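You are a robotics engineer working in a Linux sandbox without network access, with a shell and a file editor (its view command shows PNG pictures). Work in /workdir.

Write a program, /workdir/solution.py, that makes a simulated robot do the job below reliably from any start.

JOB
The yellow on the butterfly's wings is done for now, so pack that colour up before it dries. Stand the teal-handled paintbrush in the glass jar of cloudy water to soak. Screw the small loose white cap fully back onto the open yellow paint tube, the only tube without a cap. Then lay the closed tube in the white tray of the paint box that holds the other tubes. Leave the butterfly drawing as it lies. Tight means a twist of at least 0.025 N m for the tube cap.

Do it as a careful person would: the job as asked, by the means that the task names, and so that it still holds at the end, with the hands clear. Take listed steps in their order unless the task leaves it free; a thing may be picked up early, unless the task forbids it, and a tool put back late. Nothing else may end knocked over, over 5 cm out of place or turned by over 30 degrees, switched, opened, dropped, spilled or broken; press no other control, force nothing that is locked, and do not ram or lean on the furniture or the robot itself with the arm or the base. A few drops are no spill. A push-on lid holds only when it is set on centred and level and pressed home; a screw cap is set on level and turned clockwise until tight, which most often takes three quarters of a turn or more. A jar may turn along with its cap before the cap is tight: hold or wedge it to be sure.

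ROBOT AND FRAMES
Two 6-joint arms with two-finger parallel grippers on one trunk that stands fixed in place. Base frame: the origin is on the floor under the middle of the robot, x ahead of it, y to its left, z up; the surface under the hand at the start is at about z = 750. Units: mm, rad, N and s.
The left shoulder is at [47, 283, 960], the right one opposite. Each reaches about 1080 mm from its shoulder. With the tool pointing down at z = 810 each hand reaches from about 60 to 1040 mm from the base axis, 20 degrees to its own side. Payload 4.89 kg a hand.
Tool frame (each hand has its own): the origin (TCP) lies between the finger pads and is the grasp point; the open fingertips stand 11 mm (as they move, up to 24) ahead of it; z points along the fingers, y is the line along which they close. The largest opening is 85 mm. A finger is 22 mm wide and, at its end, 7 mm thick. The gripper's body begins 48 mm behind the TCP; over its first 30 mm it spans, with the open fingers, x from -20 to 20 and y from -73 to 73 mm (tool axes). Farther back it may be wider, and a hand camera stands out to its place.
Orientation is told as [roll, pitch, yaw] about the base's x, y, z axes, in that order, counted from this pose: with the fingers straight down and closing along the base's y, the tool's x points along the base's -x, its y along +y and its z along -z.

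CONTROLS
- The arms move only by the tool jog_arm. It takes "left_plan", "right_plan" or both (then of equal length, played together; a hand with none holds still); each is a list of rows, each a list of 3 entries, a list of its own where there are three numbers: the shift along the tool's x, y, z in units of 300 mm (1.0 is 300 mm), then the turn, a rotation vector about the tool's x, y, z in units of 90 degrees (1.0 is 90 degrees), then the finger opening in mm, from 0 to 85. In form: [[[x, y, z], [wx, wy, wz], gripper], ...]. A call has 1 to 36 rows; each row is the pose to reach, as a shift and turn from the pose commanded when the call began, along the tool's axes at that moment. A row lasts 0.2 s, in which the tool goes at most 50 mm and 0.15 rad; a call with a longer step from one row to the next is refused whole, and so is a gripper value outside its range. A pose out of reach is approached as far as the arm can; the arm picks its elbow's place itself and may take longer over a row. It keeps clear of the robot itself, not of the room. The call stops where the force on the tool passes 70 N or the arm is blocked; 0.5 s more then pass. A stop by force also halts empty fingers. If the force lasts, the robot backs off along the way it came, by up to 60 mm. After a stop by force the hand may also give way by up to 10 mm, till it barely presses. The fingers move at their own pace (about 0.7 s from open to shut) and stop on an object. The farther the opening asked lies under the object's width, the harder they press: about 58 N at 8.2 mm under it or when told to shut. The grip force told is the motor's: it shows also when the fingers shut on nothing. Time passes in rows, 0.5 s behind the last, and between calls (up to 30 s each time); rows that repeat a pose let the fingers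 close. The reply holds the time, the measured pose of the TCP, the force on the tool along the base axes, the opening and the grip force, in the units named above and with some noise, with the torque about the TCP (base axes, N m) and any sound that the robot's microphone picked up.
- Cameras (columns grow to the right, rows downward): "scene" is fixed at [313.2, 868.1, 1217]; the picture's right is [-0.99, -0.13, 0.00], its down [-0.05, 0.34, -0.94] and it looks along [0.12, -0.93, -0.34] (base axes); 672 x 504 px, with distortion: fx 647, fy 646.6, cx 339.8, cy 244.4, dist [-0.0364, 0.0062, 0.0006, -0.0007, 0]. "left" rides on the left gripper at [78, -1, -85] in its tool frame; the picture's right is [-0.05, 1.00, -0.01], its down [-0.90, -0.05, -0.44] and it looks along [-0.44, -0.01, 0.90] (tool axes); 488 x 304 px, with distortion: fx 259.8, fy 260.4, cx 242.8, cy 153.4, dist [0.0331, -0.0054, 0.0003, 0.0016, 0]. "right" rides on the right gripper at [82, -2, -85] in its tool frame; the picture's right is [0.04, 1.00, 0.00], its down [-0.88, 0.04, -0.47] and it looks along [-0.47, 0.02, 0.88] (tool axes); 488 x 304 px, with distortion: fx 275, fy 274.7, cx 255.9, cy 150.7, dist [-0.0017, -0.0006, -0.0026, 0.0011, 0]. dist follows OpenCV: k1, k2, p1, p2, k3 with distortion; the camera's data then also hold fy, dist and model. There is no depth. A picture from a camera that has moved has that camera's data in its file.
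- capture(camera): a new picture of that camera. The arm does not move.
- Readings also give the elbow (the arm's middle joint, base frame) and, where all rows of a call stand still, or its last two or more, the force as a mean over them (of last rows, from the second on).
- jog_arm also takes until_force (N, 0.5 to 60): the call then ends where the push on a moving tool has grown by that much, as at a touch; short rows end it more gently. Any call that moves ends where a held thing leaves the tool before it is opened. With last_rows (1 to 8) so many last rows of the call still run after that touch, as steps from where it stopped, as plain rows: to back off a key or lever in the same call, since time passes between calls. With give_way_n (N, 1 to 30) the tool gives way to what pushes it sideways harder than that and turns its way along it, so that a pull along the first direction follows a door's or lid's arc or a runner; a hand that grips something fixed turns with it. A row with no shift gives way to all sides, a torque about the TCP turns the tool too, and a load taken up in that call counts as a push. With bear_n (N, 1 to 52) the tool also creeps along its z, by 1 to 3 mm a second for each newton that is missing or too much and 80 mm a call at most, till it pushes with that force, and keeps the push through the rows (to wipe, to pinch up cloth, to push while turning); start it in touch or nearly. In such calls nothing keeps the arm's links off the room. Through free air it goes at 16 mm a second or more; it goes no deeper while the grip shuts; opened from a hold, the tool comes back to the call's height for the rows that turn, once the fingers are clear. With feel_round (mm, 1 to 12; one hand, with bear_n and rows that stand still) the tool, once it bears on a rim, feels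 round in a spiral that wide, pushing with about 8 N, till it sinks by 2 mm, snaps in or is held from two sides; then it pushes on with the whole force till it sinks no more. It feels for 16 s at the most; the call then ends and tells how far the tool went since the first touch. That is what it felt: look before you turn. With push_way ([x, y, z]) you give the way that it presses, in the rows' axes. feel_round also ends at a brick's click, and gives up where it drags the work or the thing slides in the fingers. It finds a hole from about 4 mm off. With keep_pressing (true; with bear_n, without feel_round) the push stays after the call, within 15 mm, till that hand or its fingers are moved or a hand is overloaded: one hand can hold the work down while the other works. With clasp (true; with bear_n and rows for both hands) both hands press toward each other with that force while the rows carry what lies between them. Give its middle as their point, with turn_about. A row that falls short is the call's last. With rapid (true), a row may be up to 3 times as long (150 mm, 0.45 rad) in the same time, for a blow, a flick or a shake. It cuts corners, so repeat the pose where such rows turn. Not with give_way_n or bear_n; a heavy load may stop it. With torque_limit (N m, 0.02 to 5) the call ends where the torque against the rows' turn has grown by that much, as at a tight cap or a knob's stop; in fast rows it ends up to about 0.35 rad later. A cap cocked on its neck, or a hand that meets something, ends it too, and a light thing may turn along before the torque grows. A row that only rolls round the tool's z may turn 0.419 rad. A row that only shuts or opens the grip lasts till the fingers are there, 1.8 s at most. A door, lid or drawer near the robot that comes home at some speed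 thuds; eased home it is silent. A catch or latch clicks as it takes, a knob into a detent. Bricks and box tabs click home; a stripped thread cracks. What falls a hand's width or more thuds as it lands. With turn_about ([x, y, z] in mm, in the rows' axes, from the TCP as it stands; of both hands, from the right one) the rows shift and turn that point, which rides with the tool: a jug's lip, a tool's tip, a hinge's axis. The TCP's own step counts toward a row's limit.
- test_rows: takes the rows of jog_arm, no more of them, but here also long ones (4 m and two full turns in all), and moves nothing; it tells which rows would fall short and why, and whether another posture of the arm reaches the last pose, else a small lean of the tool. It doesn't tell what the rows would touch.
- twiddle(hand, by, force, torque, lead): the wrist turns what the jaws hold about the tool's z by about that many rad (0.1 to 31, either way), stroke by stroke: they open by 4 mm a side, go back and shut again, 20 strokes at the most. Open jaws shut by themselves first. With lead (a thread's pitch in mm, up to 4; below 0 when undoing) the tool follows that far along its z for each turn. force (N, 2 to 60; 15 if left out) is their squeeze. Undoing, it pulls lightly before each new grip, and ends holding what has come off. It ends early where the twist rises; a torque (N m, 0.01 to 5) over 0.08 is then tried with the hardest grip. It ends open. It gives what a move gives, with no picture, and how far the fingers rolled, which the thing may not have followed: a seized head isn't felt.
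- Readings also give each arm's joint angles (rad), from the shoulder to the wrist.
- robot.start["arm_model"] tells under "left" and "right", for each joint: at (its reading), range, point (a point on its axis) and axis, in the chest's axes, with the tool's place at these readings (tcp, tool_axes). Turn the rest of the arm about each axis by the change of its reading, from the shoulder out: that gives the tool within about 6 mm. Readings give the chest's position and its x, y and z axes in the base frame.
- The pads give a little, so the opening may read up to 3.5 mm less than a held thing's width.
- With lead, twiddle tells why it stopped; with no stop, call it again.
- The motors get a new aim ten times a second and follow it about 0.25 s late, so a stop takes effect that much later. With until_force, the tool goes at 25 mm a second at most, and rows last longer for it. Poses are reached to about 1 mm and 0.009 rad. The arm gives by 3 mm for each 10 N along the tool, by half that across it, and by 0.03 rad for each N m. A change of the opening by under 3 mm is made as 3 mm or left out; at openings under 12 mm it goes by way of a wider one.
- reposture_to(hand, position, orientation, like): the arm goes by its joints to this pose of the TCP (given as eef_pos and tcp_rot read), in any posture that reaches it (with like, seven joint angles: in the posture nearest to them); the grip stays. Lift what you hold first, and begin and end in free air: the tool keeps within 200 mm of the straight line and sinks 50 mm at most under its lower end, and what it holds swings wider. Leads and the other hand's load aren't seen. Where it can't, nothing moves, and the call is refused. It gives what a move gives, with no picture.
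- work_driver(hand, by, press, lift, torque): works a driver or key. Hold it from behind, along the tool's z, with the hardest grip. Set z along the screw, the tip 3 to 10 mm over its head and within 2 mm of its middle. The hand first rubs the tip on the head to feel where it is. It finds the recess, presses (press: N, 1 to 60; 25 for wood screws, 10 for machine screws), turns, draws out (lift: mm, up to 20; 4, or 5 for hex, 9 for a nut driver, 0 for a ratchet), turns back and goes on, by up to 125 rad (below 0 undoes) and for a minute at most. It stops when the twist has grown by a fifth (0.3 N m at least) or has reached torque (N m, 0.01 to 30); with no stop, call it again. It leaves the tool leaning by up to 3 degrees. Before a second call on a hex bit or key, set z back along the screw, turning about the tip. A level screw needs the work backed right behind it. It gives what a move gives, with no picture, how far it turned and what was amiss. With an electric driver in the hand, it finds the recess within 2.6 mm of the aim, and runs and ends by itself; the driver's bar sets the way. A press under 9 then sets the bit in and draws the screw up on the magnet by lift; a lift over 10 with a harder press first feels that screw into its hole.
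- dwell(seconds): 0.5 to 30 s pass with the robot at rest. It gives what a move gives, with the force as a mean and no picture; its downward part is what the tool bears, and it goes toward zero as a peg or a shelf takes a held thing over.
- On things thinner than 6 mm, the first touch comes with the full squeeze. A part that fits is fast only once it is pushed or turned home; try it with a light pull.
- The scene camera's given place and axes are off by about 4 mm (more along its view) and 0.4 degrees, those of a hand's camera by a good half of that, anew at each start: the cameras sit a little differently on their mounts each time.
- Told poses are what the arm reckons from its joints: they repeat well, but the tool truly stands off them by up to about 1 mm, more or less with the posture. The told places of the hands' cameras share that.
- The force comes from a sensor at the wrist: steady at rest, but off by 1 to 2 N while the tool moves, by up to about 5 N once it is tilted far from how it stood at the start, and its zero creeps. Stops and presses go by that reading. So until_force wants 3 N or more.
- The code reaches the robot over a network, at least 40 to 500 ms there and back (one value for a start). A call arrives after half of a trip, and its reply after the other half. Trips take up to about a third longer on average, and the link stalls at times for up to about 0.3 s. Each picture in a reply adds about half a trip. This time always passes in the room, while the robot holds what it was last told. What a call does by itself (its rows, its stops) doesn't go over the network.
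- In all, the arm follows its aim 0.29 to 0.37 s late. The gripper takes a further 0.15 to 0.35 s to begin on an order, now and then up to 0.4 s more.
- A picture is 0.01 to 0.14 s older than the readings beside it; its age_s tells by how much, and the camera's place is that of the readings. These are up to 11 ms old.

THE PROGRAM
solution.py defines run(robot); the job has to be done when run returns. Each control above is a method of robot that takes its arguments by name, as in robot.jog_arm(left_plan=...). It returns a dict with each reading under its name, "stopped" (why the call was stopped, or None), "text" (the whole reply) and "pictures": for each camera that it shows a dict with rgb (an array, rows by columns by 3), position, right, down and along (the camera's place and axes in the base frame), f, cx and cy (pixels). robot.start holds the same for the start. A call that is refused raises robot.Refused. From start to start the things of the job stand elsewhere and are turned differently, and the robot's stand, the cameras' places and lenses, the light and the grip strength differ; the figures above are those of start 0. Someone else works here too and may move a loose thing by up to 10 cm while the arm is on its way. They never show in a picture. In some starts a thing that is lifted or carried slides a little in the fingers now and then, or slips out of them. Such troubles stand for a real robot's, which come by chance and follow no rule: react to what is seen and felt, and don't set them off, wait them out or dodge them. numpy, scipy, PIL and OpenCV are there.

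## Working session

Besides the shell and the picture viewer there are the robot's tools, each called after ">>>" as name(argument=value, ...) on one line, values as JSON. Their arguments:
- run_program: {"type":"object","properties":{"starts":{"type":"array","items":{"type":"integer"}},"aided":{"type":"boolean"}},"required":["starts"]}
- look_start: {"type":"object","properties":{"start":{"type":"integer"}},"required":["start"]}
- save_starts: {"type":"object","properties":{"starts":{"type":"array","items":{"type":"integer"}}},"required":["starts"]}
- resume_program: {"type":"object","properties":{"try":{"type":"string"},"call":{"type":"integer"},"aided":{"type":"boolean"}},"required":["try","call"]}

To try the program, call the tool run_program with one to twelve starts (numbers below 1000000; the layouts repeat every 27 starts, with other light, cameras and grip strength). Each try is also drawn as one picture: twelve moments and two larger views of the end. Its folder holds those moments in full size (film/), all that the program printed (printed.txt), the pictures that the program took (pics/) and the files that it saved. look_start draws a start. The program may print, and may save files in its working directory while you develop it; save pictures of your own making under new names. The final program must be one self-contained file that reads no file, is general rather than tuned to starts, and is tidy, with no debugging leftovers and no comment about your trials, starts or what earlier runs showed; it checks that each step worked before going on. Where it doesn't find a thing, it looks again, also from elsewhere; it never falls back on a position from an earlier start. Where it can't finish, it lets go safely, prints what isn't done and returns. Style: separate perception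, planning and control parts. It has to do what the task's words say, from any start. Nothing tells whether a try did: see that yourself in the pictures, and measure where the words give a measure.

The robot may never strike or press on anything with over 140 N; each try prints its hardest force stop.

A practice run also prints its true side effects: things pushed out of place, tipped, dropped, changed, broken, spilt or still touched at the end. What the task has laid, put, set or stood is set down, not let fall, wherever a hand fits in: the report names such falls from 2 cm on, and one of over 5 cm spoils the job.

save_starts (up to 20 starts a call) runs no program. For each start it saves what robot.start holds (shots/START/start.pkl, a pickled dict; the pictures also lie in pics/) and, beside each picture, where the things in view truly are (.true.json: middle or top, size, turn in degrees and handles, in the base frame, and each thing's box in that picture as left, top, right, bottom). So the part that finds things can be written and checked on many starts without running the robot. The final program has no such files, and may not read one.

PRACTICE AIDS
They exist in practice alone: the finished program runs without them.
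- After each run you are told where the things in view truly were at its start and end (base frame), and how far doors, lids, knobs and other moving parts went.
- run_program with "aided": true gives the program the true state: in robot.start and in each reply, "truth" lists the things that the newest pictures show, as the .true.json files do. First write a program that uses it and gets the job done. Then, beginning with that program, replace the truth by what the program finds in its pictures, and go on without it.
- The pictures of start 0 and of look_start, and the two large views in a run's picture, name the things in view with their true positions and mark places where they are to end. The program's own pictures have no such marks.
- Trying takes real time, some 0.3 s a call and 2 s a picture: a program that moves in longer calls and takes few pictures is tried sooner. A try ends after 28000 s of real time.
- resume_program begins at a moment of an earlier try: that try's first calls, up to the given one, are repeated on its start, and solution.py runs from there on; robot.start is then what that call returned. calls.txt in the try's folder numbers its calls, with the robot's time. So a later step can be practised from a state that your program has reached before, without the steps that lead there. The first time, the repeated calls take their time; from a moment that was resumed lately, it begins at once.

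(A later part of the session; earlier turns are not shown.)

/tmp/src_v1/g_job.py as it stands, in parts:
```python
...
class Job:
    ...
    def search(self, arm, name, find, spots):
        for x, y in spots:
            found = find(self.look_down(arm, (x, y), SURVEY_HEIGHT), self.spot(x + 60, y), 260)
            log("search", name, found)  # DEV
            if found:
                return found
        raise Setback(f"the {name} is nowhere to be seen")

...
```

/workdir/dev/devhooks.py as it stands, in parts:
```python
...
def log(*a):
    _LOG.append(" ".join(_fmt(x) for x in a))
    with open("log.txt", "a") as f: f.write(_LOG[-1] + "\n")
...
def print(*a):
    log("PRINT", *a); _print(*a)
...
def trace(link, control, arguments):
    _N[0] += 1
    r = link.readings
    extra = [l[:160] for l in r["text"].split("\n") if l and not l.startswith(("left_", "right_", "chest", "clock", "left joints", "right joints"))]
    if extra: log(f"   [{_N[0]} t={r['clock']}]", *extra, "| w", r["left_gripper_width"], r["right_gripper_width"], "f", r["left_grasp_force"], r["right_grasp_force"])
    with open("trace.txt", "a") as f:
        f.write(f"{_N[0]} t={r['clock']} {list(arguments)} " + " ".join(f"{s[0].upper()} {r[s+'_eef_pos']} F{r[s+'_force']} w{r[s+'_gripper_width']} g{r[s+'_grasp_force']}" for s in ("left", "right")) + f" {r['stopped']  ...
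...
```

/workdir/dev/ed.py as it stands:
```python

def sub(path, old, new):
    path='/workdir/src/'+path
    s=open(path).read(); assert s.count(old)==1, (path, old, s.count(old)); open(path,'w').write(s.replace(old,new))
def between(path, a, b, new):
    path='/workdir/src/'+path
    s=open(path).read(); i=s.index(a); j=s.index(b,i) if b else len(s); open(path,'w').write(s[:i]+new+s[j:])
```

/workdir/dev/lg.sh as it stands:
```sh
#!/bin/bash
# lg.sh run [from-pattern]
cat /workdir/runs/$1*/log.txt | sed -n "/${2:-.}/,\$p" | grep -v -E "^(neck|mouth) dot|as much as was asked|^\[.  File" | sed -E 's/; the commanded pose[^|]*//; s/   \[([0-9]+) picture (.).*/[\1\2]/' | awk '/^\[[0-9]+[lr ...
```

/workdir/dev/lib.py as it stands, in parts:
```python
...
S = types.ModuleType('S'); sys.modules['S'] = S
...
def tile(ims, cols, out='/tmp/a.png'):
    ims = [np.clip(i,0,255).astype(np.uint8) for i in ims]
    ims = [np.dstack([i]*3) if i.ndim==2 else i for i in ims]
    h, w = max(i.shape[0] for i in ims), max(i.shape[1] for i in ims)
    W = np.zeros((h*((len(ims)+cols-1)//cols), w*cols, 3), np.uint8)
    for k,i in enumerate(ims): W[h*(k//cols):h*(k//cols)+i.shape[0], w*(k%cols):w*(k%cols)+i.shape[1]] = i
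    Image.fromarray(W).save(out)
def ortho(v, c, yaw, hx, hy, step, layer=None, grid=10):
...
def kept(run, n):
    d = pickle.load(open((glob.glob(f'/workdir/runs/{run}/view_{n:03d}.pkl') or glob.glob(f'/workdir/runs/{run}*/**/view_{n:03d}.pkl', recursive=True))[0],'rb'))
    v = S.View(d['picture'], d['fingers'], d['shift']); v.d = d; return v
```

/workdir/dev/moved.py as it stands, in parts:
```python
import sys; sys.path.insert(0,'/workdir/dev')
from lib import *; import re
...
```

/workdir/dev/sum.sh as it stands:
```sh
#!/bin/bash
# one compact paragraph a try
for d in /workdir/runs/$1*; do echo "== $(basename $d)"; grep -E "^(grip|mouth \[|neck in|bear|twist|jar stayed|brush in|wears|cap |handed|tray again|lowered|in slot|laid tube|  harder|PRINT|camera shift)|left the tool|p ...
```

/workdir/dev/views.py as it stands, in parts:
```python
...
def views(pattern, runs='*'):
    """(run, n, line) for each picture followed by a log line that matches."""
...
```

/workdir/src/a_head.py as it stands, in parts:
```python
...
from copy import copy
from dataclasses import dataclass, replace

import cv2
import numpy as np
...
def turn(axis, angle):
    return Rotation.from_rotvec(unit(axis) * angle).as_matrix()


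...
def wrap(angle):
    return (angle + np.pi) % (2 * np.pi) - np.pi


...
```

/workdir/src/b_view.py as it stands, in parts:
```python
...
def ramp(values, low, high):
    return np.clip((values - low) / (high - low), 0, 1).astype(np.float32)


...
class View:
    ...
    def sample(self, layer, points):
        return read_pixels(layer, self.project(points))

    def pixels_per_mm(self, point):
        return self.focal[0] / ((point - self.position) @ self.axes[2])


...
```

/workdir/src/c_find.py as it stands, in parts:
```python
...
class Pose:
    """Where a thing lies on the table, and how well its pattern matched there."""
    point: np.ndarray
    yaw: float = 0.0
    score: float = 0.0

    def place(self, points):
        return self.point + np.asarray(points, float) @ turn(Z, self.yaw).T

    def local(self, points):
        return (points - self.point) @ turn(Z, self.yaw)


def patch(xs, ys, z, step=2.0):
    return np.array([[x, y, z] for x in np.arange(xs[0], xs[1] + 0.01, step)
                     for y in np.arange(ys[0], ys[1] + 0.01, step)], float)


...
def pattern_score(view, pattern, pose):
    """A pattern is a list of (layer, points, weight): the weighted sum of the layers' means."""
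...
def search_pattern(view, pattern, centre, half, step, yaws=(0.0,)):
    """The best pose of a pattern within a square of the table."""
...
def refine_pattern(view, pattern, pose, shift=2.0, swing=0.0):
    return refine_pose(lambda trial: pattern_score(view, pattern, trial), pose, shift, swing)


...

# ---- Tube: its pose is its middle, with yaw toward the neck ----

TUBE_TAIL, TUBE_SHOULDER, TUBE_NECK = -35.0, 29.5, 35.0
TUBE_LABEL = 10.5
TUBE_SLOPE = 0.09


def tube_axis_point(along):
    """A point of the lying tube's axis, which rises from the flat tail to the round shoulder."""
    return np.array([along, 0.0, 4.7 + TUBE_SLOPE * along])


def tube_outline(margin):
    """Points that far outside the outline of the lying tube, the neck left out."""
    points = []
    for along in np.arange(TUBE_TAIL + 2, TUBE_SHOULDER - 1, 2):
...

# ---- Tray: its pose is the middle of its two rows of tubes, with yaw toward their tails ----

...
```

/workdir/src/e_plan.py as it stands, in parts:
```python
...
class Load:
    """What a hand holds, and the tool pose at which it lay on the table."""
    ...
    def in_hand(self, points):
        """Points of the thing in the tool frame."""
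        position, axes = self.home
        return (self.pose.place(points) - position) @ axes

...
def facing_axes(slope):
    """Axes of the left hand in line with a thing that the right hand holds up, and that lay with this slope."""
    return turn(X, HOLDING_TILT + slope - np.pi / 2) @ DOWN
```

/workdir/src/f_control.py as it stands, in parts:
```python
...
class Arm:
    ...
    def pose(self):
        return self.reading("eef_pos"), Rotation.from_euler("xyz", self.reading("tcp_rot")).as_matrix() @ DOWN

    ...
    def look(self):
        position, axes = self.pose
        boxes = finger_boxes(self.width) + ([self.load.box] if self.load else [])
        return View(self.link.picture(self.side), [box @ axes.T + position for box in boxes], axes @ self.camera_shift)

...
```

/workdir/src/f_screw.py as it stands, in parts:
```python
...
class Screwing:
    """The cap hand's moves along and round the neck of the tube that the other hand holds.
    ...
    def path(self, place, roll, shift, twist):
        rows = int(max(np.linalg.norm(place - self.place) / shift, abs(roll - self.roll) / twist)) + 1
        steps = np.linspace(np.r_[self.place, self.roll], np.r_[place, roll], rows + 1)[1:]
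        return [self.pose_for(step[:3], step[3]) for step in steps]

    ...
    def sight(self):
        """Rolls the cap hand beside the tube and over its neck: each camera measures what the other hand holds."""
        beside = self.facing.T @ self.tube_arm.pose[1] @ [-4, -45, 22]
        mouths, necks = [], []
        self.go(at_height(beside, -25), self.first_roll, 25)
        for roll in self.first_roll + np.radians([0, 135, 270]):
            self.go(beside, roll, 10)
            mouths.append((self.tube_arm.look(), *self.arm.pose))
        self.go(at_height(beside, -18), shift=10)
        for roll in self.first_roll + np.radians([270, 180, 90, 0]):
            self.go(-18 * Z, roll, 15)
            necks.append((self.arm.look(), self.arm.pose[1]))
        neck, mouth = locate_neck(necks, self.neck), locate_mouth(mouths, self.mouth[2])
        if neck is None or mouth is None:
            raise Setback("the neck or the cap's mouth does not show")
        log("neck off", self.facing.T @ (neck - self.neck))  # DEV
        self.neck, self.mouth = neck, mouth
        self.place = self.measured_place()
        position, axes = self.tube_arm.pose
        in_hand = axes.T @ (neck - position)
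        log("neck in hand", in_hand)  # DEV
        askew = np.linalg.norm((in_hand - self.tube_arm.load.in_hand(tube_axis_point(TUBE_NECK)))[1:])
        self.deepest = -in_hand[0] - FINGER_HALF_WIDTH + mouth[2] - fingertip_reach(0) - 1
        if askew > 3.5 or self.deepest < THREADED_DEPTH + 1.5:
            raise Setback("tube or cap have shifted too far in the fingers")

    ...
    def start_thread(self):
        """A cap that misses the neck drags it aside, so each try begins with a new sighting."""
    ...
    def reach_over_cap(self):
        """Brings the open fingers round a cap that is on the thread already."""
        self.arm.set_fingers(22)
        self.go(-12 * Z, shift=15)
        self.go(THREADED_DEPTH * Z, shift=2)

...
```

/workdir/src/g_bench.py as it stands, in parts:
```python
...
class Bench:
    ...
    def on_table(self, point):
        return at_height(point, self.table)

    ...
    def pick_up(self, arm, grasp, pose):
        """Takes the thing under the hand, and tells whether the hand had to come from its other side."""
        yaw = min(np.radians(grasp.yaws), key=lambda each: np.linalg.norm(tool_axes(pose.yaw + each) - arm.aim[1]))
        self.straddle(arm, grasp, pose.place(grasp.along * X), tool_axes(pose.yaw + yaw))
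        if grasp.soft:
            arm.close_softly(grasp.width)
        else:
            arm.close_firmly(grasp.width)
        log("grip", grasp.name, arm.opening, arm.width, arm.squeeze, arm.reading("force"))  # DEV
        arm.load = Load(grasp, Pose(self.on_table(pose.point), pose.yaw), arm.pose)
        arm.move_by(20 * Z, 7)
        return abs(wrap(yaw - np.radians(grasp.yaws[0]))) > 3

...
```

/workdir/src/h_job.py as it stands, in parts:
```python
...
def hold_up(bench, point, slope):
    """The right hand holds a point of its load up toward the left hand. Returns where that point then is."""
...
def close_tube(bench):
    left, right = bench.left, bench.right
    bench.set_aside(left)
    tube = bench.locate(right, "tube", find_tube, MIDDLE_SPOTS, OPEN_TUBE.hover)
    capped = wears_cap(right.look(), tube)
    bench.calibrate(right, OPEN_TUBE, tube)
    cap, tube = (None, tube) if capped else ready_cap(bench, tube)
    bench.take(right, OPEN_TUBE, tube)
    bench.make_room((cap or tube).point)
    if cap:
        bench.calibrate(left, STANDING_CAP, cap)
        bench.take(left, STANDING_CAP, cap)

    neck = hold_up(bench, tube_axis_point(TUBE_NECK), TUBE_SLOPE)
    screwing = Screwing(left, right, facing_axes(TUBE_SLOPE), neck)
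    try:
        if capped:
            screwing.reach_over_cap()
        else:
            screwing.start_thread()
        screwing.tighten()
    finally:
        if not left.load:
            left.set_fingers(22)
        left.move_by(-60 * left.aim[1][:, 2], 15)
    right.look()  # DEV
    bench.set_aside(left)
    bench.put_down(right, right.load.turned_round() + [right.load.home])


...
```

View /tmp/a.png

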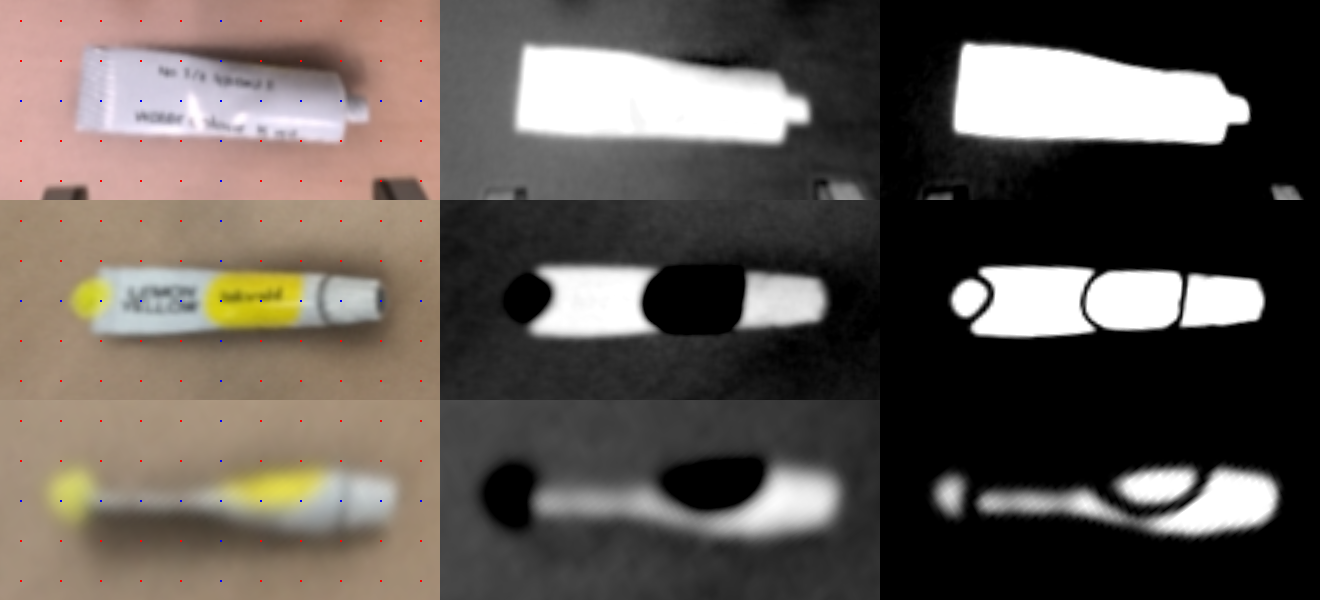

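```bash
cd /workdir && dev/lg.sh 027_start1 "INJECT drop tube" | grep -v squeeze | head -26 | cut -c1-130; echo; dev/lg.sh 027_start4 "INJECT drop tube" | grep -v -E "squeeze|None" | head -20| cut -c1-130; echo;  dev/lg.sh 027_start4 | grep -E "INJECT|brush <|jar <|touch|PRINT|short" | head -32 | cut -c1-110 | sed -E 's/\[[0-9]+[lr]\]//g'; dev/sum.sh 027_start6 | cut -c1-900
```

```text
INJECT drop tube lay_in_slot [841.6, -140.3, 812.0]
  harder 11.75 11.20 0.10
[577r]tray again <[895.1, -239.2, 741.5] 4.9d s=0.97> [-0.19, -0.29, 0.0]
laid tube <[882.3, -140.8, 741.5] 11.0d s=0.89>
in slot 45.62 31.12 0.11
touch True 758.62 741.73
grip tube 11.50 11.20 0.00 [-0.2, -0.1, 0.2]
  harder 8.20 7.50 0.10
[591r]tray again <[895.0, -239.0, 741.5] 4.9d s=0.98> [-0.31, -0.07, 0.0]
laid tube <[882.6, -140.4, 741.5] 11.2d s=0.93>
in slot 45.19 31.24 0.11
touch True 758.73 741.73
grip tube 11.50 11.60 0.10 [-0.2, -0.1, 0.0]
  harder 8.20 7.50 0.10
[604r]tray again <[895.1, -238.9, 741.5] 4.9d s=0.98> [-0.2, 0.06, 0.0]
laid tube <[882.6, -140.4, 741.5] 11.2d s=0.92>
in slot 45.32 31.20 0.11
touch True 758.83 741.73
grip tube 11.50 11.20 0.10 [0.2, -0.2, -0.1]
  harder 8.20 7.50 0.00
PRINT Setback: the tube came to lie outside its slot.
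[621r]survey tube None
[623r]survey tube None
[625r]survey tube None
[627r]survey tube None
[629r]survey tube <[746.6, 348.4, 741.7] 463.3d s=0.54>

INJECT drop tube lay_in_slot [821.1, -180.2, 822.0]
   [424 t=902.9] stops so far: 2, the hardest at 105 N | w 22.30 23.00 f 0.00 0.10
   [425 t=905.5] stops so far: 2, the hardest at 105 N | w 22.30 15.10 f 0.00 0.10
   [426 t=907.3] stops so far: 2, the hardest at 105 N | w 22.30 10.80 f 0.10 0.10
  harder 11.45 10.80 0.10
   [427 t=910.7] stops so far: 2, the hardest at 105 N | w 22.30 85.30 f 0.00 0.10
[428r]tray again <[910.7, -302.7, 752.6] 0.8d s=0.98> [0.34, 0.42, 0.0]
laid tube <[838.3, -195.0, 752.6] 19.1d s=0.64>
in slot 112.24 40.62 0.31
   [429 t=914.0] stops so far: 2, the hardest at 105 N | w 22.30 85.30 f 0.10 0.00
   [430 t=916.0] stops so far: 2, the hardest at 105 N | w 22.30 32.80 f 0.10 0.00
   [431 t=917.4] stops so far: 2, the hardest at 105 N | w 22.30 32.80 f 0.10 0.10
   [432 t=918.8] stops so far: 2, the hardest at 105 N | w 22.30 32.80 f 0.00 0.00
   [433 t=920.1] stops so far: 2, the hardest at 105 N | w 22.30 32.80 f 0.00 0.00
touch True 764.52 753.12
   [435 t=926.1] stops so far: 2, the hardest at 105 N | w 22.30 32.80 f 0.00 0.10
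   [436 t=927.7] stops so far: 2, the hardest at 105 N | w 22.30 11.90 f 0.10 0.10
   [437 t=929.9] stops so far: 2, the hardest at 105 N | w 22.30 11.90 f 0.00 0.20
grip tube 11.50 11.90 0.20 [-0.1, -0.1, 1.2]
   [438 t=931.6] stops so far: 2, the hardest at 105 N | w 22.30 11.90 f 0.00 0.00

survey jar <[416.0, 102.0, 750.0] 0.0d s=0.86>
close jar <[412.0, 106.0, 750.0] 0.0d s=0.91>
survey brush <[532.1, 239.2, 750.0] 92.7d s=0.69>
close brush <[533.0, 240.1, 750.0] 92.5d s=0.72>
again brush <[535.0, 242.2, 750.0] 92.4d s=1.06>
touch True 752.75 750.00
INJECT drop brush bring_brush_over [474.2, 139.0, 923.2]
PRINT Setback: the brush is not in the fingers.
survey jar <[412.0, 102.0, 752.8] 0.0d s=0.87>
close jar <[412.0, 104.0, 752.8] 0.0d s=0.91>
survey brush <[479.9, 118.9, 752.8] 118.2d s=0.90>
close brush <[481.1, 119.6, 752.8] 118.2d s=0.69>
again brush <[484.2, 120.1, 752.8] 118.1d s=0.94>
PRINT Setback: the left arm stopped on its way: stopped in row 3 (left hand): the force on the tool passed its
survey jar <[410.0, 102.0, 752.8] 0.0d s=0.86>
close jar <[408.0, 104.0, 752.8] 0.0d s=0.91>
survey brush <[480.3, 118.8, 752.8] 118.2d s=0.93>
close brush <[481.1, 119.7, 752.8] 118.2d s=0.68>
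again brush <[484.4, 119.8, 752.8] 118.1d s=0.92>
PRINT Setback: the left arm stopped on its way: stopped in row 3 (left hand): the force on the tool passed its
survey jar <[408.0, 104.0, 752.8] 0.0d s=0.89>
close jar <[406.0, 104.0, 752.8] 0.0d s=0.91>
survey brush <[480.2, 118.9, 752.8] 118.2d s=0.93>
close brush <[481.4, 119.5, 752.8] 118.2d s=0.67>
again brush <[484.5, 120.0, 752.8] 118.1d s=0.94>
PRINT Setback: the left arm stopped on its way: it fell short.
survey jar <[386.0, 126.0, 752.8] 0.0d s=0.85>
close jar <[386.0, 126.0, 752.8] 0.0d s=0.93>
survey brush <[479.9, 118.9, 752.8] 118.2d s=0.92>
close brush <[481.3, 119.2, 752.8] 118.2d s=0.64>
again brush <[484.7, 119.9, 752.8] 118.1d s=0.93>
touch True 765.25 752.75
== 027_start6
brush 6.8/46.4;wears cap 0.00;cap upright s=0.00;[72 t=132.2] row 1 (right hand): LEFT| w 85.10 15.20 f 0.00 11.10;[73 t=133.4] row 4 (right hand): LEFT| w 85.10 22.40 f 0.00 0.00;[74 t=134.9] row 6 (right hand): LEFT| w 85.10 16.30 f 0.10 0.00;tube 15.2/4.9;harder 10.55 10.80 0.00;PRINT Setback: the tube is not in the fingers.;wears cap 0.00;cap upright s=0.00;[129 t=241.8] row 1 (right hand): LEFT| w 85.10 15.20 f 0.10 4.60;tube 14.8/7.2;cap 10.1/27.5;m[0.81, 0.06, 1.14];n[-19.62, -0.92, 16.24];harder 2.70 2.10 0.10;PRINT Setback: the cap is not in the fingers.;wears cap 0.00;cap lying s=0.00;cap 11.2/28.2;handed 9.70 31.20 [-0.7, 2.5, -0.2];cap upright s=0.00;[268 t=533.4] row 1 (right hand): LEFT| w 23.20 15.20 f 0.10 3.70;[277 t=547.5] row 1 (right hand): LEFT| w 23.20 14.10 f 0.00 3.40;tube 13.7/7.9;cap 10.1/28.0;m[0.17, 0.06, 0.94];n[-19.79, -1.95, 16.08];b5.0;b5.2;b5.5;harder 8.7
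```

```bash
cd /workdir && sed -i 's/"left joints", "right joints"))/"left joints", "right joints", "stops so far"))/' dev/devhooks.py; for d in runs/019* runs/020* runs/021* runs/025*; do grep -H -E "PRINT" $d/log.txt | head -4 | sed -E 's/runs.//; s/.log.txt:PRINT Setback//' ; done | cut -c1-120; dev/lg.sh 027_start4 "INJECT drop tube" | grep -v -E "squeeze|None|stops so" | sed -n 7,30p | cut -c1-100
```

```text
020_start2: the cap is not in the fingers.
020_start4: the fingers missed the cap.
020_start7: the tube is not in the fingers.
021_start1: the fingers missed the cap.
021_start10: the tube is not in the fingers.
021_start11: the tube does not show in its slot.
021_start11: the tube is nowhere to be seen.
021_start11: the tube is nowhere to be seen.
021_start11: the tube is nowhere to be seen.
021_start12: the tube does not show in its slot.
021_start12: the tray shows no empty slot.
021_start12: the tray shows no empty slot.
021_start12: the tray shows no empty slot.
021_start3: the right hand has no clear way.
021_start3: the right hand has no clear way.
021_start3: the right hand has no clear way.
021_start3: the right hand has no clear way.
021_start9: the tube is not in the fingers.
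025_start11: the tube is not in the fingers.
025_start11: the tube is nowhere to be seen.
025_start11: the tube is nowhere to be seen.
025_start11: the tube is nowhere to be seen.
grip tube 11.50 11.90 0.20 [-0.1, -0.1, 1.2]
  harder 8.20 7.60 0.10
[441r]tray again <[910.6, -303.8, 752.6] 1.0d s=0.98> [0.28, -0.68, 0.0]
laid tube <[954.4, -17.0, 752.6] -73.2d s=0.43>
in slot 7.62 217.98 -0.96
PRINT Setback: the right hand has no clear way.
PRINT Setback: the tube is nowhere to be seen.
PRINT Setback: the tube is nowhere to be seen.
[489r]survey tube <[843.5, -186.5, 753.1] 182.9d s=0.53>
[491r]close tube <[843.9, -184.5, 753.1] 183.0d s=0.86>
[495r]survey tray <[910.3, -304.4, 753.1] 1.1d s=0.32>
[497r]close tray <[910.5, -303.6, 753.1] 1.1d s=0.38>
[498r]slot <[950.5, -234.9, 753.1] 1.1d s=0.00>
[500r]again tube <[843.7, -184.4, 753.1] 182.7d s=0.85>
touch True 754.02 753.12
grip tube 14.75 15.50 5.80 [0.2, 0.1, -0.2]
[516r]tray again <[910.3, -302.6, 753.1] 1.2d s=0.85> [-0.21, 1.07, 0.0]
lowered [0.17, 0.41, 0.06] 15.50 4.40 [0.1, 0.1, 0.5] 0.00
[526r]tray again <[910.4, -303.7, 753.1] 1.0d s=0.94> [-0.04, -0.04, 0.0]
laid tube <[949.4, -234.8, 753.1] 1.1d s=0.83>
in slot 1.09 0.15 0.00
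```

```bash
cd /workdir && for r in 020_start2 020_start7 021_start10 021_start9; do echo "== $r"; n=$(grep -B3 -m1 "is not in the fingers" runs/$r/log.txt | grep -oE "^ +\[[0-9]+ t" | tail -1 | grep -oE "[0-9]+"); grep -B4 -m1 "is not in the fingers" runs/$r/log.txt | cut -c1-110; [ -n "$n" ] && awk -v n=$n '$1>=n-1 && $1<=n' runs/$r/trace.txt | sed -E 's/F\[[^]]*\]//g' | cut -c1-150; done
```

```text
== 020_start2
grip cap 6.00 10.50 55.30 [0.8, 0.1, -1.2]
   [89 picture right]
   [91 picture right]
   [92 t=214.6] stopped in row 15 (left hand): the held thing left the tool; the commanded pose is now the mea
PRINT Setback: the cap is not in the fingers.
92 t=214.6 ['left_plan'] L [495.8, -84.3, 852.3]  w5.9 g0.2 R [450.4, -139.8, 830.2]  w15.6 g4.9 stopped in row 15 (left hand): the held thing left th
== 020_start7
   [172 t=308.3] stopped in row 17 (left hand): the torque grew by the amount asked; the commanded pose is now
twist 0.078 at 3.59 [0.0, 0.0, 4.9] [-0.1, -0.2, 5.3] RF [-0.2, 0.5, -0.6] T 125 14.40 21.70 10.80 46.70
   [179 picture right]
   [181 t=323.8] stopped in row 16 (right hand): the held thing left the tool; the commanded pose is now the m
PRINT Setback: the tube is not in the fingers.
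180 t=319.7 ['left_plan'] L [447.4, 380.2, 1060.9]  w22.4 g0.1 R [449.6, -140.1, 831.0]  w14.4 g22.0 
181 t=323.8 ['right_plan'] L [447.7, 380.2, 1060.7]  w22.4 g0.1 R [440.3, -27.7, 787.0]  w10.4 g0.2 stopped in row 16 (right hand): the held thing lef
== 021_start10
  squeeze 18.70 18.20 0.10
  squeeze 18.30 18.20 0.00
  squeeze 17.90 17.50 0.10
grip tube 17.90 17.50 0.10 [-0.2, 0.1, 0.6]
PRINT Setback: the tube is not in the fingers.
== 021_start9
pull [0.6, 0.0, 0.4] [0.5, 0.0, 0.4] RF [0.1, -0.0, -0.7] T 13 15.60 2.30 10.10 19.20
pull [0.6, 0.0, -0.2] [0.4, -0.5, -0.5] RF [0.2, 0.2, -0.5] T 13 15.60 2.50 10.10 19.70
bear [0.2, 0.6, 3.2] [0.1, 0.7, 2.0] RF [0.2, -0.4, 2.6] T 31 15.60 2.80 10.10 19.30
   [223 picture right]
PRINT Setback: the tube is not in the fingers.
```

```bash
cd /workdir && cat > /tmp/e.py <<'E'
import sys; sys.path.insert(0,'/workdir/dev')
from ed import *
sub('c_find.py','''    score: float = 0.0

''','''    score: float = 0.0
    roll: float = 0.0

''')
between('c_find.py','# ---- Tube: its pose','# ---- Tray:','''# ---- Tube: its pose is its middle, with yaw toward the neck; roll is zero when its tail lies flat ----

TUBE_TAIL, TUBE_SHOULDER, TUBE_NECK = -35.0, 29.5, 35.0
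TUBE_RADIUS = 7.3
TUBE_LABEL = 10.5


def tube_extent(along, angle):
    """Half the tube's size across its axis, at an angle from the plane of its flat tail."""
    half_width = np.interp(along, [-14, 5, 16], [9.8, 8.1, TUBE_RADIUS])
    half_thickness = np.interp(along, [-12, 5, 20], [1.5, 5.0, TUBE_RADIUS])
    return np.hypot(half_width * np.cos(angle), half_thickness * np.sin(angle))


def tube_slope(roll):
    return (TUBE_RADIUS - tube_extent(TUBE_TAIL, np.pi / 2 - roll)) / (TUBE_SHOULDER - TUBE_TAIL)


def tube_axis_point(along, roll):
    return np.array([along, 0.0, TUBE_RADIUS + tube_slope(roll) * (along - TUBE_SHOULDER)])


def tube_outline(solid, roll, camera):
    """The pattern of the tube's outline, with or without its cap, as it shows from a point."""
    angle = np.arctan2(-camera[1], camera[2])
    across = turn(X, angle) @ Y

    def pairs(alongs, halves):
        return np.array([tube_axis_point(along, roll) + side * half * across
                         for along, half in np.broadcast(alongs, halves) for side in (-1, 1)])

    body, stub = np.arange(TUBE_TAIL + 2, TUBE_SHOULDER - 1, 2), np.arange(TUBE_SHOULDER + 1.5, TUBE_NECK - 1)
    pattern = [(solid, pairs(stub, 1.0), 0.1), (solid, pairs(stub + 2, 6.5), -0.1)]
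    for margin, sign in ((-1.6, 1), (-0.6, 1), (0.8, -1), (1.9, -1)):
        pattern.append((solid, pairs(body, tube_extent(body, angle - roll) + margin), 0.35 * sign))
        pattern.append((solid, pairs(TUBE_TAIL - margin, np.linspace(0, 0.8, 8) * tube_extent(TUBE_TAIL, angle - roll)),
                        0.1 * sign))
    return pattern


def tube_colours(view, tube):
    """Marks what has the colour of this tube's body or label."""
    body = np.percentile(view.sample(view.cool, tube.place(patch((-30, 28), (-3, 3), 7))), 85)
    solid = np.maximum(ramp(view.cool / max(body, 0.1), 0.25, 0.65), view.yellow)
    return cv2.morphologyEx(solid, cv2.MORPH_CLOSE, np.ones((3, 3), np.uint8))


def find_tube(view, centre, half):
    solid = cv2.morphologyEx(np.maximum(view.grey, view.yellow), cv2.MORPH_CLOSE, np.ones((3, 3), np.uint8))
    around = np.vstack([patch((-42, 48), (y, y + 3), 5, 3) for y in (-17, 14)]
                       + [patch((x, x + 4), (-8, 8), 5) for x in (-46, 48)])
    label = [(view.yellow, patch((0, 22), (-4, 4), 9), 0.3), (view.yellow, patch((-30, -10), (-4, 4), 4), -0.5)]
    shape = [(solid, np.vstack([patch((-32, 0), (-1, 1), 6), patch((4, 26), (-4, 4), 7)]), 1.0), (solid, around, -1.0)]
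    rough = search_pattern(view, shape + label, centre, half, 2.5, np.radians(np.arange(0, 360, 10)))
    rough = refine_pattern(view, shape + label, rough, 2.0, 0.06)
    if rough.score < 0.68:
        return None
    solid, fits = tube_colours(view, rough), []
    for guess in (rough, Pose(rough.place(-3 * X), rough.yaw + np.pi)):
        for roll in np.radians([0, 45, -45, 90]):
            outline = tube_outline(solid, roll, guess.local(view.position))
            fits.append(replace(refine_pattern(view, outline, guess, 2.0, 0.04), roll=roll))
    best = max(fits, key=lambda pose: pose.score + pattern_score(view, label, pose))
    log("tube fit", rough.score, best.score, round(np.degrees(best.roll)), view.pixels_per_mm(best.point))  # DEV
    return best if best.score > np.interp(view.pixels_per_mm(best.point), [0.7, 1.6], [0.3, 0.4]) else None


def wears_cap(view, tube):
    """Whether the tube's own colour goes on beyond where its bare neck would end."""
    points = patch((TUBE_NECK + 2, TUBE_NECK + 6), (-3, 3), TUBE_RADIUS, 1)
    log("wears cap", pattern_score(view, [(tube_colours(view, tube) * (1 - view.yellow), points, 1.0)], tube))  # DEV
    return pattern_score(view, [(tube_colours(view, tube) * (1 - view.yellow), points, 1.0)], tube) > 0.7


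''')
sub('f_screw.py','self.tube_arm.load.in_hand(tube_axis_point(TUBE_NECK))','self.tube_arm.load.in_hand([TUBE_NECK, 0, TUBE_RADIUS])')
sub('g_bench.py','Load(grasp, Pose(self.on_table(pose.point), pose.yaw), arm.pose)','Load(grasp, replace(pose, point=self.on_table(pose.point)), arm.pose)')
sub('h_job.py','''    neck = hold_up(bench, tube_axis_point(TUBE_NECK), TUBE_SLOPE)
    screwing = Screwing(left, right, facing_axes(TUBE_SLOPE), neck)
''','''    roll = right.load.pose.roll
    neck = hold_up(bench, tube_axis_point(TUBE_NECK, roll), tube_slope(roll))
    screwing = Screwing(left, right, facing_axes(tube_slope(roll)), neck)
''')
E
python3 /tmp/e.py; cat > dev/ev_tube.py <<'E'
import sys; sys.path.insert(0,'/workdir/dev')
from lib import *; from views import *
from multiprocessing import Pool
import time
cv2.setNumThreads(1)
def job(a):
    run,n,l=a; v=kept(run,n); R=v.d['readings']; pos=np.array(R['right_eef_pos'])
    m=re.search(r'<\[(.*)\] (.*)d s=(.*)>',l); old=S.Pose(np.array(eval(m[1])),np.radians(float(m[2])),float(m[3])) if m else None
    z=old.point[2] if old else float(re.findall(r'touch True (\S+)',open(f'/workdir/runs/{run}/log.txt').read())[0])
    logs=[]; S.log=lambda *x: logs.append(x); t=time.time()
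    new=S.find_tube(v,np.array([pos[0]+60,pos[1],z]),260) if l.startswith('survey') else S.find_tube(v,np.array([pos[0],pos[1],z]),130)
    dt=time.time()-t
    if new: S.wears_cap(v,new)
    return run,n,l[:5],old and (old.point,old.yaw),new and (new.point,new.yaw),logs,dt
if __name__=='__main__':
    V=views(r'(survey|close|again) tube',sys.argv[1]); seen={}; W=[]
    for a in V:
        k=(a[0],a[2][:5],'None' in a[2]); seen[k]=seen.get(k,0)+1
        if seen[k]<=(6 if k[1]=='surve' else 8): W.append(a)
    with Pool(6) as p: R=p.map(job,W)
    pickle.dump(R,open('/tmp/evt.pkl','wb')); D=[]
    for run,n,k,o,w,logs,dt in R:
        fit=[round(float(x),2) for x in logs[0][1:]] if logs else None
        if o and w:
            d=np.r_[(S.turn(S.Z,-o[1])@(w[0]-o[0]))[:2],np.degrees(S.wrap(w[1]-o[1]))]
            if np.abs(d).max()>(3.5 if k=='surve' else 2) or (fit[2] and k!='surve'): print(run,n,k,'diff',d.round(1),fit,round(logs[1][1],2))
            else: D.append(np.r_[k=='surve',d,fit,logs[1][1]])
        elif o or w or fit: print(run,n,k,'old',o and o[0][:2].round(),'new',w and (w[0][:2].round(),round(np.degrees(w[1]))),fit)
    D=np.array(D)
    for s in (0,1): E=D[D[:,0]==s][:,1:]; print(s,len(E),'mean',E.mean(0),'sd',E.std(0),'min',E.min(0))
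    print(np.histogram(D[D[:,0]==0][:,-1],10,(0,1))[0],np.mean([r[-1] for r in R]))
E
nproc; OMP_NUM_THREADS=1 python3 dev/ev_tube.py '02[567]*' | cut -c1-130
```

```text
2
025_start11 543 surve old None new (array([447.,  -9.]), 449) [1.0, 0.77, 0.0, 0.74]
025_start11 545 surve old None new (array([445., -13.]), 446) [1.0, 0.74, -45.0, 0.68]
025_start11 547 surve old None new None [0.85, 0.23, 45.0, 0.61]
025_start11 549 surve old None new (array([445.,  -0.]), 446) [0.99, 0.52, -45.0, 0.67]
026_start11 216 again diff [ 4.8 -0.   1.3] [1.27, 0.71, -45.0, 1.78] 0.0
026_start27 194 close diff [-2.6  0.2  0.1] [1.29, 0.73, 0.0, 1.48] 1.0
026_start34 256 surve old None new (array([699.,  90.]), 345) [0.73, 0.44, 45.0, 0.55]
026_start34 258 surve old None new (array([ 616., -291.]), 10) [0.75, 0.36, 90.0, 0.54]
026_start34 260 surve old None new None [0.85, 0.2, -45.0, 0.63]
026_start34 262 surve old None new (array([374., 315.]), 450) [0.86, 0.45, 90.0, 0.7]
026_start34 266 surve old None new (array([ 560., -332.]), 240) [0.85, 0.38, -45.0, 0.7]
027_start0 157 close old None new (array([ 434., -134.]), 443) [0.99, 0.89, -45.0, 1.62]
027_start0 159 surve old None new (array([ 434., -134.]), 444) [1.0, 0.65, -45.0, 0.63]
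027_start0 161 surve old None new (array([ 606., -336.]), 33) [0.85, 0.45, 90.0, 0.71]
027_start0 163 surve old None new (array([ 433., -130.]), 444) [0.99, 0.55, -45.0, 0.65]
027_start0 165 surve old None new (array([742.,  40.]), 352) [0.86, 0.32, 90.0, 0.61]
027_start0 167 surve old None new None [0.87, 0.19, 90.0, 0.62]
027_start0 176 close old None new (array([ 434., -134.]), 443) [0.99, 0.9, -45.0, 1.62]
027_start0 178 surve old None new (array([ 434., -134.]), 444) [1.0, 0.64, -45.0, 0.63]
027_start0 195 close old None new (array([ 434., -134.]), 443) [0.99, 0.9, -45.0, 1.62]
027_start0 214 close old None new (array([ 434., -134.]), 443) [0.99, 0.89, -45.0, 1.62]
027_start0 233 close old None new (array([ 434., -134.]), 443) [0.99, 0.9, -45.0, 1.62]
027_start0 252 close old None new (array([ 434., -134.]), 443) [0.99, 0.9, -45.0, 1.62]
027_start1 218 again diff [ 2.3 -0.5 -0.4] [1.3, 0.9, 45.0, 1.61] 0.0
027_start1 544 close diff [-0.6  0.5 -2.3] [1.25, 0.68, 0.0, 1.59] 1.0
027_start1 621 surve old None new (array([ 707., -183.]), 178) [0.84, 0.44, 0.0, 0.52]
027_start1 623 surve old None new (array([ 632., -226.]), 246) [0.74, 0.32, 90.0, 0.51]
027_start1 625 surve old None new (array([ 674., -355.]), 159) [0.76, 0.4, 0.0, 0.64]
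027_start1 629 surve old [747. 348.] new None None
027_start1 637 surve old None new (array([ 709., -183.]), 178) [0.85, 0.45, 0.0, 0.52]
027_start1 645 surve old [746. 349.] new None None
027_start1 661 surve old [746. 348.] new None None
027_start4 447 surve old None new (array([388., 170.]), 97) [0.9, 0.5, 90.0, 0.69]
027_start4 449 surve old None new (array([ 633., -345.]), 99) [0.76, 0.42, 0.0, 0.51]
027_start4 451 surve old None new None [0.95, 0.2, -45.0, 0.61]
027_start4 453 surve old None new (array([401., 174.]), 272) [0.91, 0.45, -45.0, 0.64]
027_start4 500 again diff [-39.3  90.2  86.6] [0.7, 0.55, 0.0, 1.48] 0.67
027_start6 93 close diff [-0.1  1.1 -1.8] [1.27, 0.89, -45.0, 1.47] 0.0
027_start6 98 again diff [-0.2  1.1 -1.7] [1.27, 0.88, -45.0, 1.46] 0.0
027_start6 189 close diff [-0.1  1.1 -2.2] [1.27, 0.88, -45.0, 1.47] 0.0
027_start6 194 again diff [-0.1  1.2 -2.4] [1.27, 0.88, -45.0, 1.46] 0.0
027_start6 425 close diff [ 7.7 -2.8 10. ] [1.28, 0.57, 90.0, 1.48] 0.0
027_start6 495 surve old None new (array([ 408., -227.]), 229) [0.91, 0.45, -45.0, 0.62]
027_start6 497 surve old None new None [0.99, 0.22, 90.0, 0.48]
027_start6 499 surve old None new (array([ 581., -319.]), 63) [0.87, 0.48, 0.0, 0.62]
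027_start6 505 surve old None new None [0.91, 0.22, 90.0, 0.57]
027_start6 549 surve old [240. 405.] new None None
027_start6 581 surve old [240. 406.] new None None
0 124 mean [ 0.11  0.01 -0.04  1.28  0.86  0.    1.58  0.29] sd [0.4  0.16 0.34 0.06 0.07 0.   0.12 0.39] min [-2.   -0.52 -1.65  
1 48 mean [ 0.25  0.18 -0.19  1.24  0.64  1.88  0.65  0.33] sd [ 0.82  0.59  0.87  0.11  0.08 12.85  0.06  0.42] min [ -1.34  -1.0
[73  7  3  4  7  0  1  2  4 23] 1.5259211427780217
```

```bash
cd /workdir && cat > /tmp/e.py <<'E'
import sys; sys.path.insert(0,'/workdir/dev')
from ed import *
sub('c_find.py','''    score: float = 0.0
    roll: float = 0.0
''','''    score: float = 0.0
''')
between('c_find.py','# ---- Tube: its pose','def tube_extent','''# ---- Tube: its pose is its middle, with yaw toward the neck ----

TUBE_TAIL, TUBE_SHOULDER, TUBE_NECK, TUBE_CAP = -35.0, 29.5, 35.0, 42.0
TUBE_RADIUS = 7.3
TUBE_LABEL = 10.5


@dataclass
class TubePose(Pose):
    """Roll is zero when the tail lies flat."""
    roll: float = 0.0
    capped: bool = False


''')
between('c_find.py','def tube_outline(','# ---- Tray:','''def tube_outline(solid, roll, capped, camera):
    """The pattern of the tube's outline as it shows from a point."""
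    angle = np.arctan2(-camera[1], camera[2])
    across = turn(X, angle) @ Y

    def pairs(alongs, halves):
        return np.array([tube_axis_point(along, roll) + side * half * across
                         for along, half in np.broadcast(alongs, halves) for side in (-1, 1)])

    tip, tip_radius = (TUBE_CAP, 5.0) if capped else (TUBE_NECK, 3.0)
    body, stub = np.arange(TUBE_TAIL + 2, TUBE_SHOULDER - 1, 2), np.linspace(TUBE_SHOULDER + 2, tip - 1, 4)
    crimp = np.linspace(0, 0.8, 6) * tube_extent(TUBE_TAIL, angle - roll)
    pattern = []
    for margins, sign in (((-0.6, -1.6), 1), ((0.8, 1.9), -1)):
        flanks = [pairs(body, tube_extent(body, angle - roll) + margin) for margin in margins]
        ends = [pairs(*each) for margin in margins
                for each in ((TUBE_TAIL - margin, crimp), (stub, tip_radius + margin), (tip + 2 * margin, [0, 1, 2]))]
        pattern += [(solid, np.vstack(flanks), 0.6 * sign), (solid, np.vstack(ends), 0.4 * sign)]
    return pattern


def find_tube(view, centre, half):
    def with_label(layer):
        return cv2.morphologyEx(np.maximum(layer, view.yellow), cv2.MORPH_CLOSE, np.ones((3, 3), np.uint8))

    solid = with_label(view.grey)
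    around = np.vstack([patch((-42, 48), (y, y + 3), 5, 3) for y in (-17, 14)]
                       + [patch((x, x + 4), (-8, 8), 5) for x in (-46, 48)])
    shape = [(solid, np.vstack([patch((-32, 0), (-1, 1), 6), patch((4, 26), (-4, 4), 7)]), 1.0), (solid, around, -1.0)]
    label = [(view.yellow, patch((-2, 24), (-4, 4), 11), 0.3), (view.yellow, patch((-28, -6), (-4, 4), 5), -0.5)]
    rough = search_pattern(view, shape + label, centre, half, 2.5, np.radians(np.arange(0, 360, 10)))
    rough = refine_pattern(view, shape + label, rough, 2.0, 0.06)
    if rough.score < 0.8:
        return None

    body = np.percentile(view.sample(view.cool, rough.place(patch((-30, 28), (-3, 3), 7))), 85)
    solid, fits = with_label(ramp(view.cool / max(body, 0.1), 0.2, 0.6)), []
    both_ways = rough, Pose(rough.place(-3 * X), rough.yaw + np.pi)
    for guess, roll, capped in product(both_ways, np.radians([0, 45, -45, 90]), (False, True)):
        fit = refine_pattern(view, tube_outline(solid, roll, capped, guess.local(view.position)) + label, guess, 2.0, 0.04)
        fits.append(TubePose(fit.point, fit.yaw, fit.score, roll, capped))
    best = max(fits, key=lambda pose: pose.score)
    log("tube fit", rough.score, best.score, round(np.degrees(best.roll)), view.pixels_per_mm(best.point), max(f.score for f in fits if f.capped) - max(f.score for f in fits if not f.capped))  # DEV
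    return best if best.score > np.interp(view.pixels_per_mm(best.point), [0.7, 1.4], [0.35, 0.6]) else None


''')
sub('a_head.py','from dataclasses import dataclass, replace\n','from dataclasses import dataclass, replace\nfrom itertools import product\n')
sub('h_job.py','    capped = wears_cap(right.look(), tube)\n','')
sub('h_job.py','(None, tube) if capped else','(None, tube) if tube.capped else')
sub('h_job.py','''        if capped:
            screwing.reach_over_cap()
        else:
            screwing.start_thread()
''','''        if cap:
            screwing.start_thread()
        else:
            screwing.reach_over_cap()
''')
E
python3 /tmp/e.py; python3 - <<'E'
s=open('/workdir/dev/ev_tube.py').read()
s=s.replace("    if new: S.wears_cap(v,new)\n","").replace(",round(logs[1][1],2))",")").replace(",logs[1][1]]","]").replace("10,(0,1))[0]","12,(-0.3,0.3))[0]").replace("Pool(6)","Pool(2)")
s=s.replace("(6 if k[1]=='surve' else 8)","(3 if k[2] else 8)").replace("elif o or w or fit:","elif o or w:").replace("print(s,len(E),'mean',E.mean(0),'sd',E.std(0),'min',E.min(0))","print(s,len(E),'mean',E.mean(0)[:5],'sd',E.std(0)[:5],'min',E.min(0)[3:5])")
open('/workdir/dev/ev_tube.py','w').write(s)
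E
OMP_NUM_THREADS=1 python3 dev/ev_tube.py '02[567]*' | cut -c1-130
```

```text
025_start11 543 surve old None new (array([447.,  -9.]), 449) [1.0, 0.72, 0.0, 0.74, 0.16]
025_start11 545 surve old None new (array([447., -10.]), 449) [1.0, 0.67, 0.0, 0.68, 0.1]
025_start11 547 surve old None new (array([ 778., -237.]), 109) [0.81, 0.51, -45.0, 0.61, -0.01]
026_start33 212 again diff [-2.   0.  -0.2] [1.24, 0.96, 0.0, 1.61, 0.19]
027_start0 157 close old None new (array([ 434., -134.]), 443) [0.99, 0.81, -45.0, 1.62, -0.31]
027_start0 159 surve old None new (array([ 435., -132.]), 445) [1.0, 0.51, 0.0, 0.63, -0.03]
027_start0 161 surve old None new (array([ 606., -336.]), 33) [0.85, 0.36, 90.0, 0.71, -0.0]
027_start0 163 surve old None new (array([ 433., -133.]), 444) [0.99, 0.47, 0.0, 0.65, -0.07]
027_start0 176 close old None new (array([ 434., -134.]), 443) [0.99, 0.82, -45.0, 1.62, -0.33]
027_start0 195 close old None new (array([ 434., -134.]), 443) [0.99, 0.8, -45.0, 1.62, -0.12]
027_start1 218 again diff [ 1.7 -0.5 -0.6] [1.27, 1.14, 45.0, 1.61, -0.2]
027_start1 621 surve old None new (array([ 705., -183.]), 177) [0.84, 0.38, 0.0, 0.52, -0.01]
027_start1 629 surve old [747. 348.] new None None
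027_start1 645 surve old [746. 349.] new None None
027_start1 661 surve old [746. 348.] new None None
027_start1 677 surve old [746. 348.] new None None
027_start1 693 surve old [746. 348.] new None None
027_start4 447 surve old None new (array([389., 170.]), 95) [0.9, 0.42, 90.0, 0.69, -0.0]
027_start4 451 surve old None new (array([ 655., -262.]), 37) [0.9, 0.41, 90.0, 0.66, 0.0]
027_start4 489 surve diff [192.3  66.6  36. ] [0.87, 0.41, 0.0, 0.61, -0.02]
027_start4 500 again old [ 844. -184.] new None None
027_start6 93 close diff [-0.3  1.1 -2.2] [1.27, 1.12, -45.0, 1.47, -0.08]
027_start6 98 again diff [-0.3  1.  -2.1] [1.27, 1.1, -45.0, 1.46, -0.08]
027_start6 189 close diff [-0.3  1.  -2.9] [1.27, 1.09, -45.0, 1.47, -0.03]
027_start6 194 again diff [-0.3  1.1 -2.8] [1.27, 1.09, -45.0, 1.47, -0.04]
027_start6 425 close diff [ 1.3 -3.5  7.4] [1.24, 0.82, 90.0, 1.47, 0.12]
027_start6 495 surve old None new (array([ 409., -225.]), 231) [0.91, 0.57, 90.0, 0.62, 0.05]
027_start6 497 surve old None new (array([ 621., -288.]), 336) [0.93, 0.41, 0.0, 0.48, 0.03]
027_start6 499 surve old None new (array([ 584., -311.]), 63) [0.87, 0.42, -45.0, 0.62, -0.01]
027_start6 549 surve old [240. 405.] new None None
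027_start6 581 surve old [240. 406.] new None None
0 126 mean [ 0.02  0.01 -0.07  1.26  1.06] sd [0.44 0.16 0.37 0.06 0.1 ] min [0.89 0.72]
1 48 mean [ 0.04  0.31 -0.38  1.23  0.84] sd [0.32 0.73 0.94 0.1  0.13] min [1.   0.56]
[ 0  3 32 26 21  0  8  4  5 27  0  0] 0.6424267450215128
```

```bash
cd /workdir && cat > /tmp/t3.py <<'E'
import sys; sys.path.insert(0,'/workdir/dev')
from lib import *
R=pickle.load(open('/tmp/evt.pkl','rb')); R=[r for r in R if r[2]!='surve' and r[4]]
R.sort(key=lambda r:abs(r[5][0][-1])); ims=[]; seen=set()
for run,n,k,o,w,logs,dt in R:
    if (run,n//20) in seen: continue
    seen.add((run,n//20))
    v=kept(run,n); a=ortho(v,w[0]+[0,0,7],w[1],52,17,0.33); b=ortho(v,w[0]+[0,0,7],w[1],52,17,0.33,v.cool*600+50,0)
    a=np.ascontiguousarray(np.vstack([a,np.dstack([b]*3)]).clip(0,255).astype(np.uint8)); cv2.putText(a,f'{run} {n} {logs[0][-1]:.2f}',(2,12),0,0.45,(255,0,255),1); ims.append(a)
    if len(ims)==8: break
tile(ims,4)
E
python3 /tmp/t3.py
```

```text
(no output)
```

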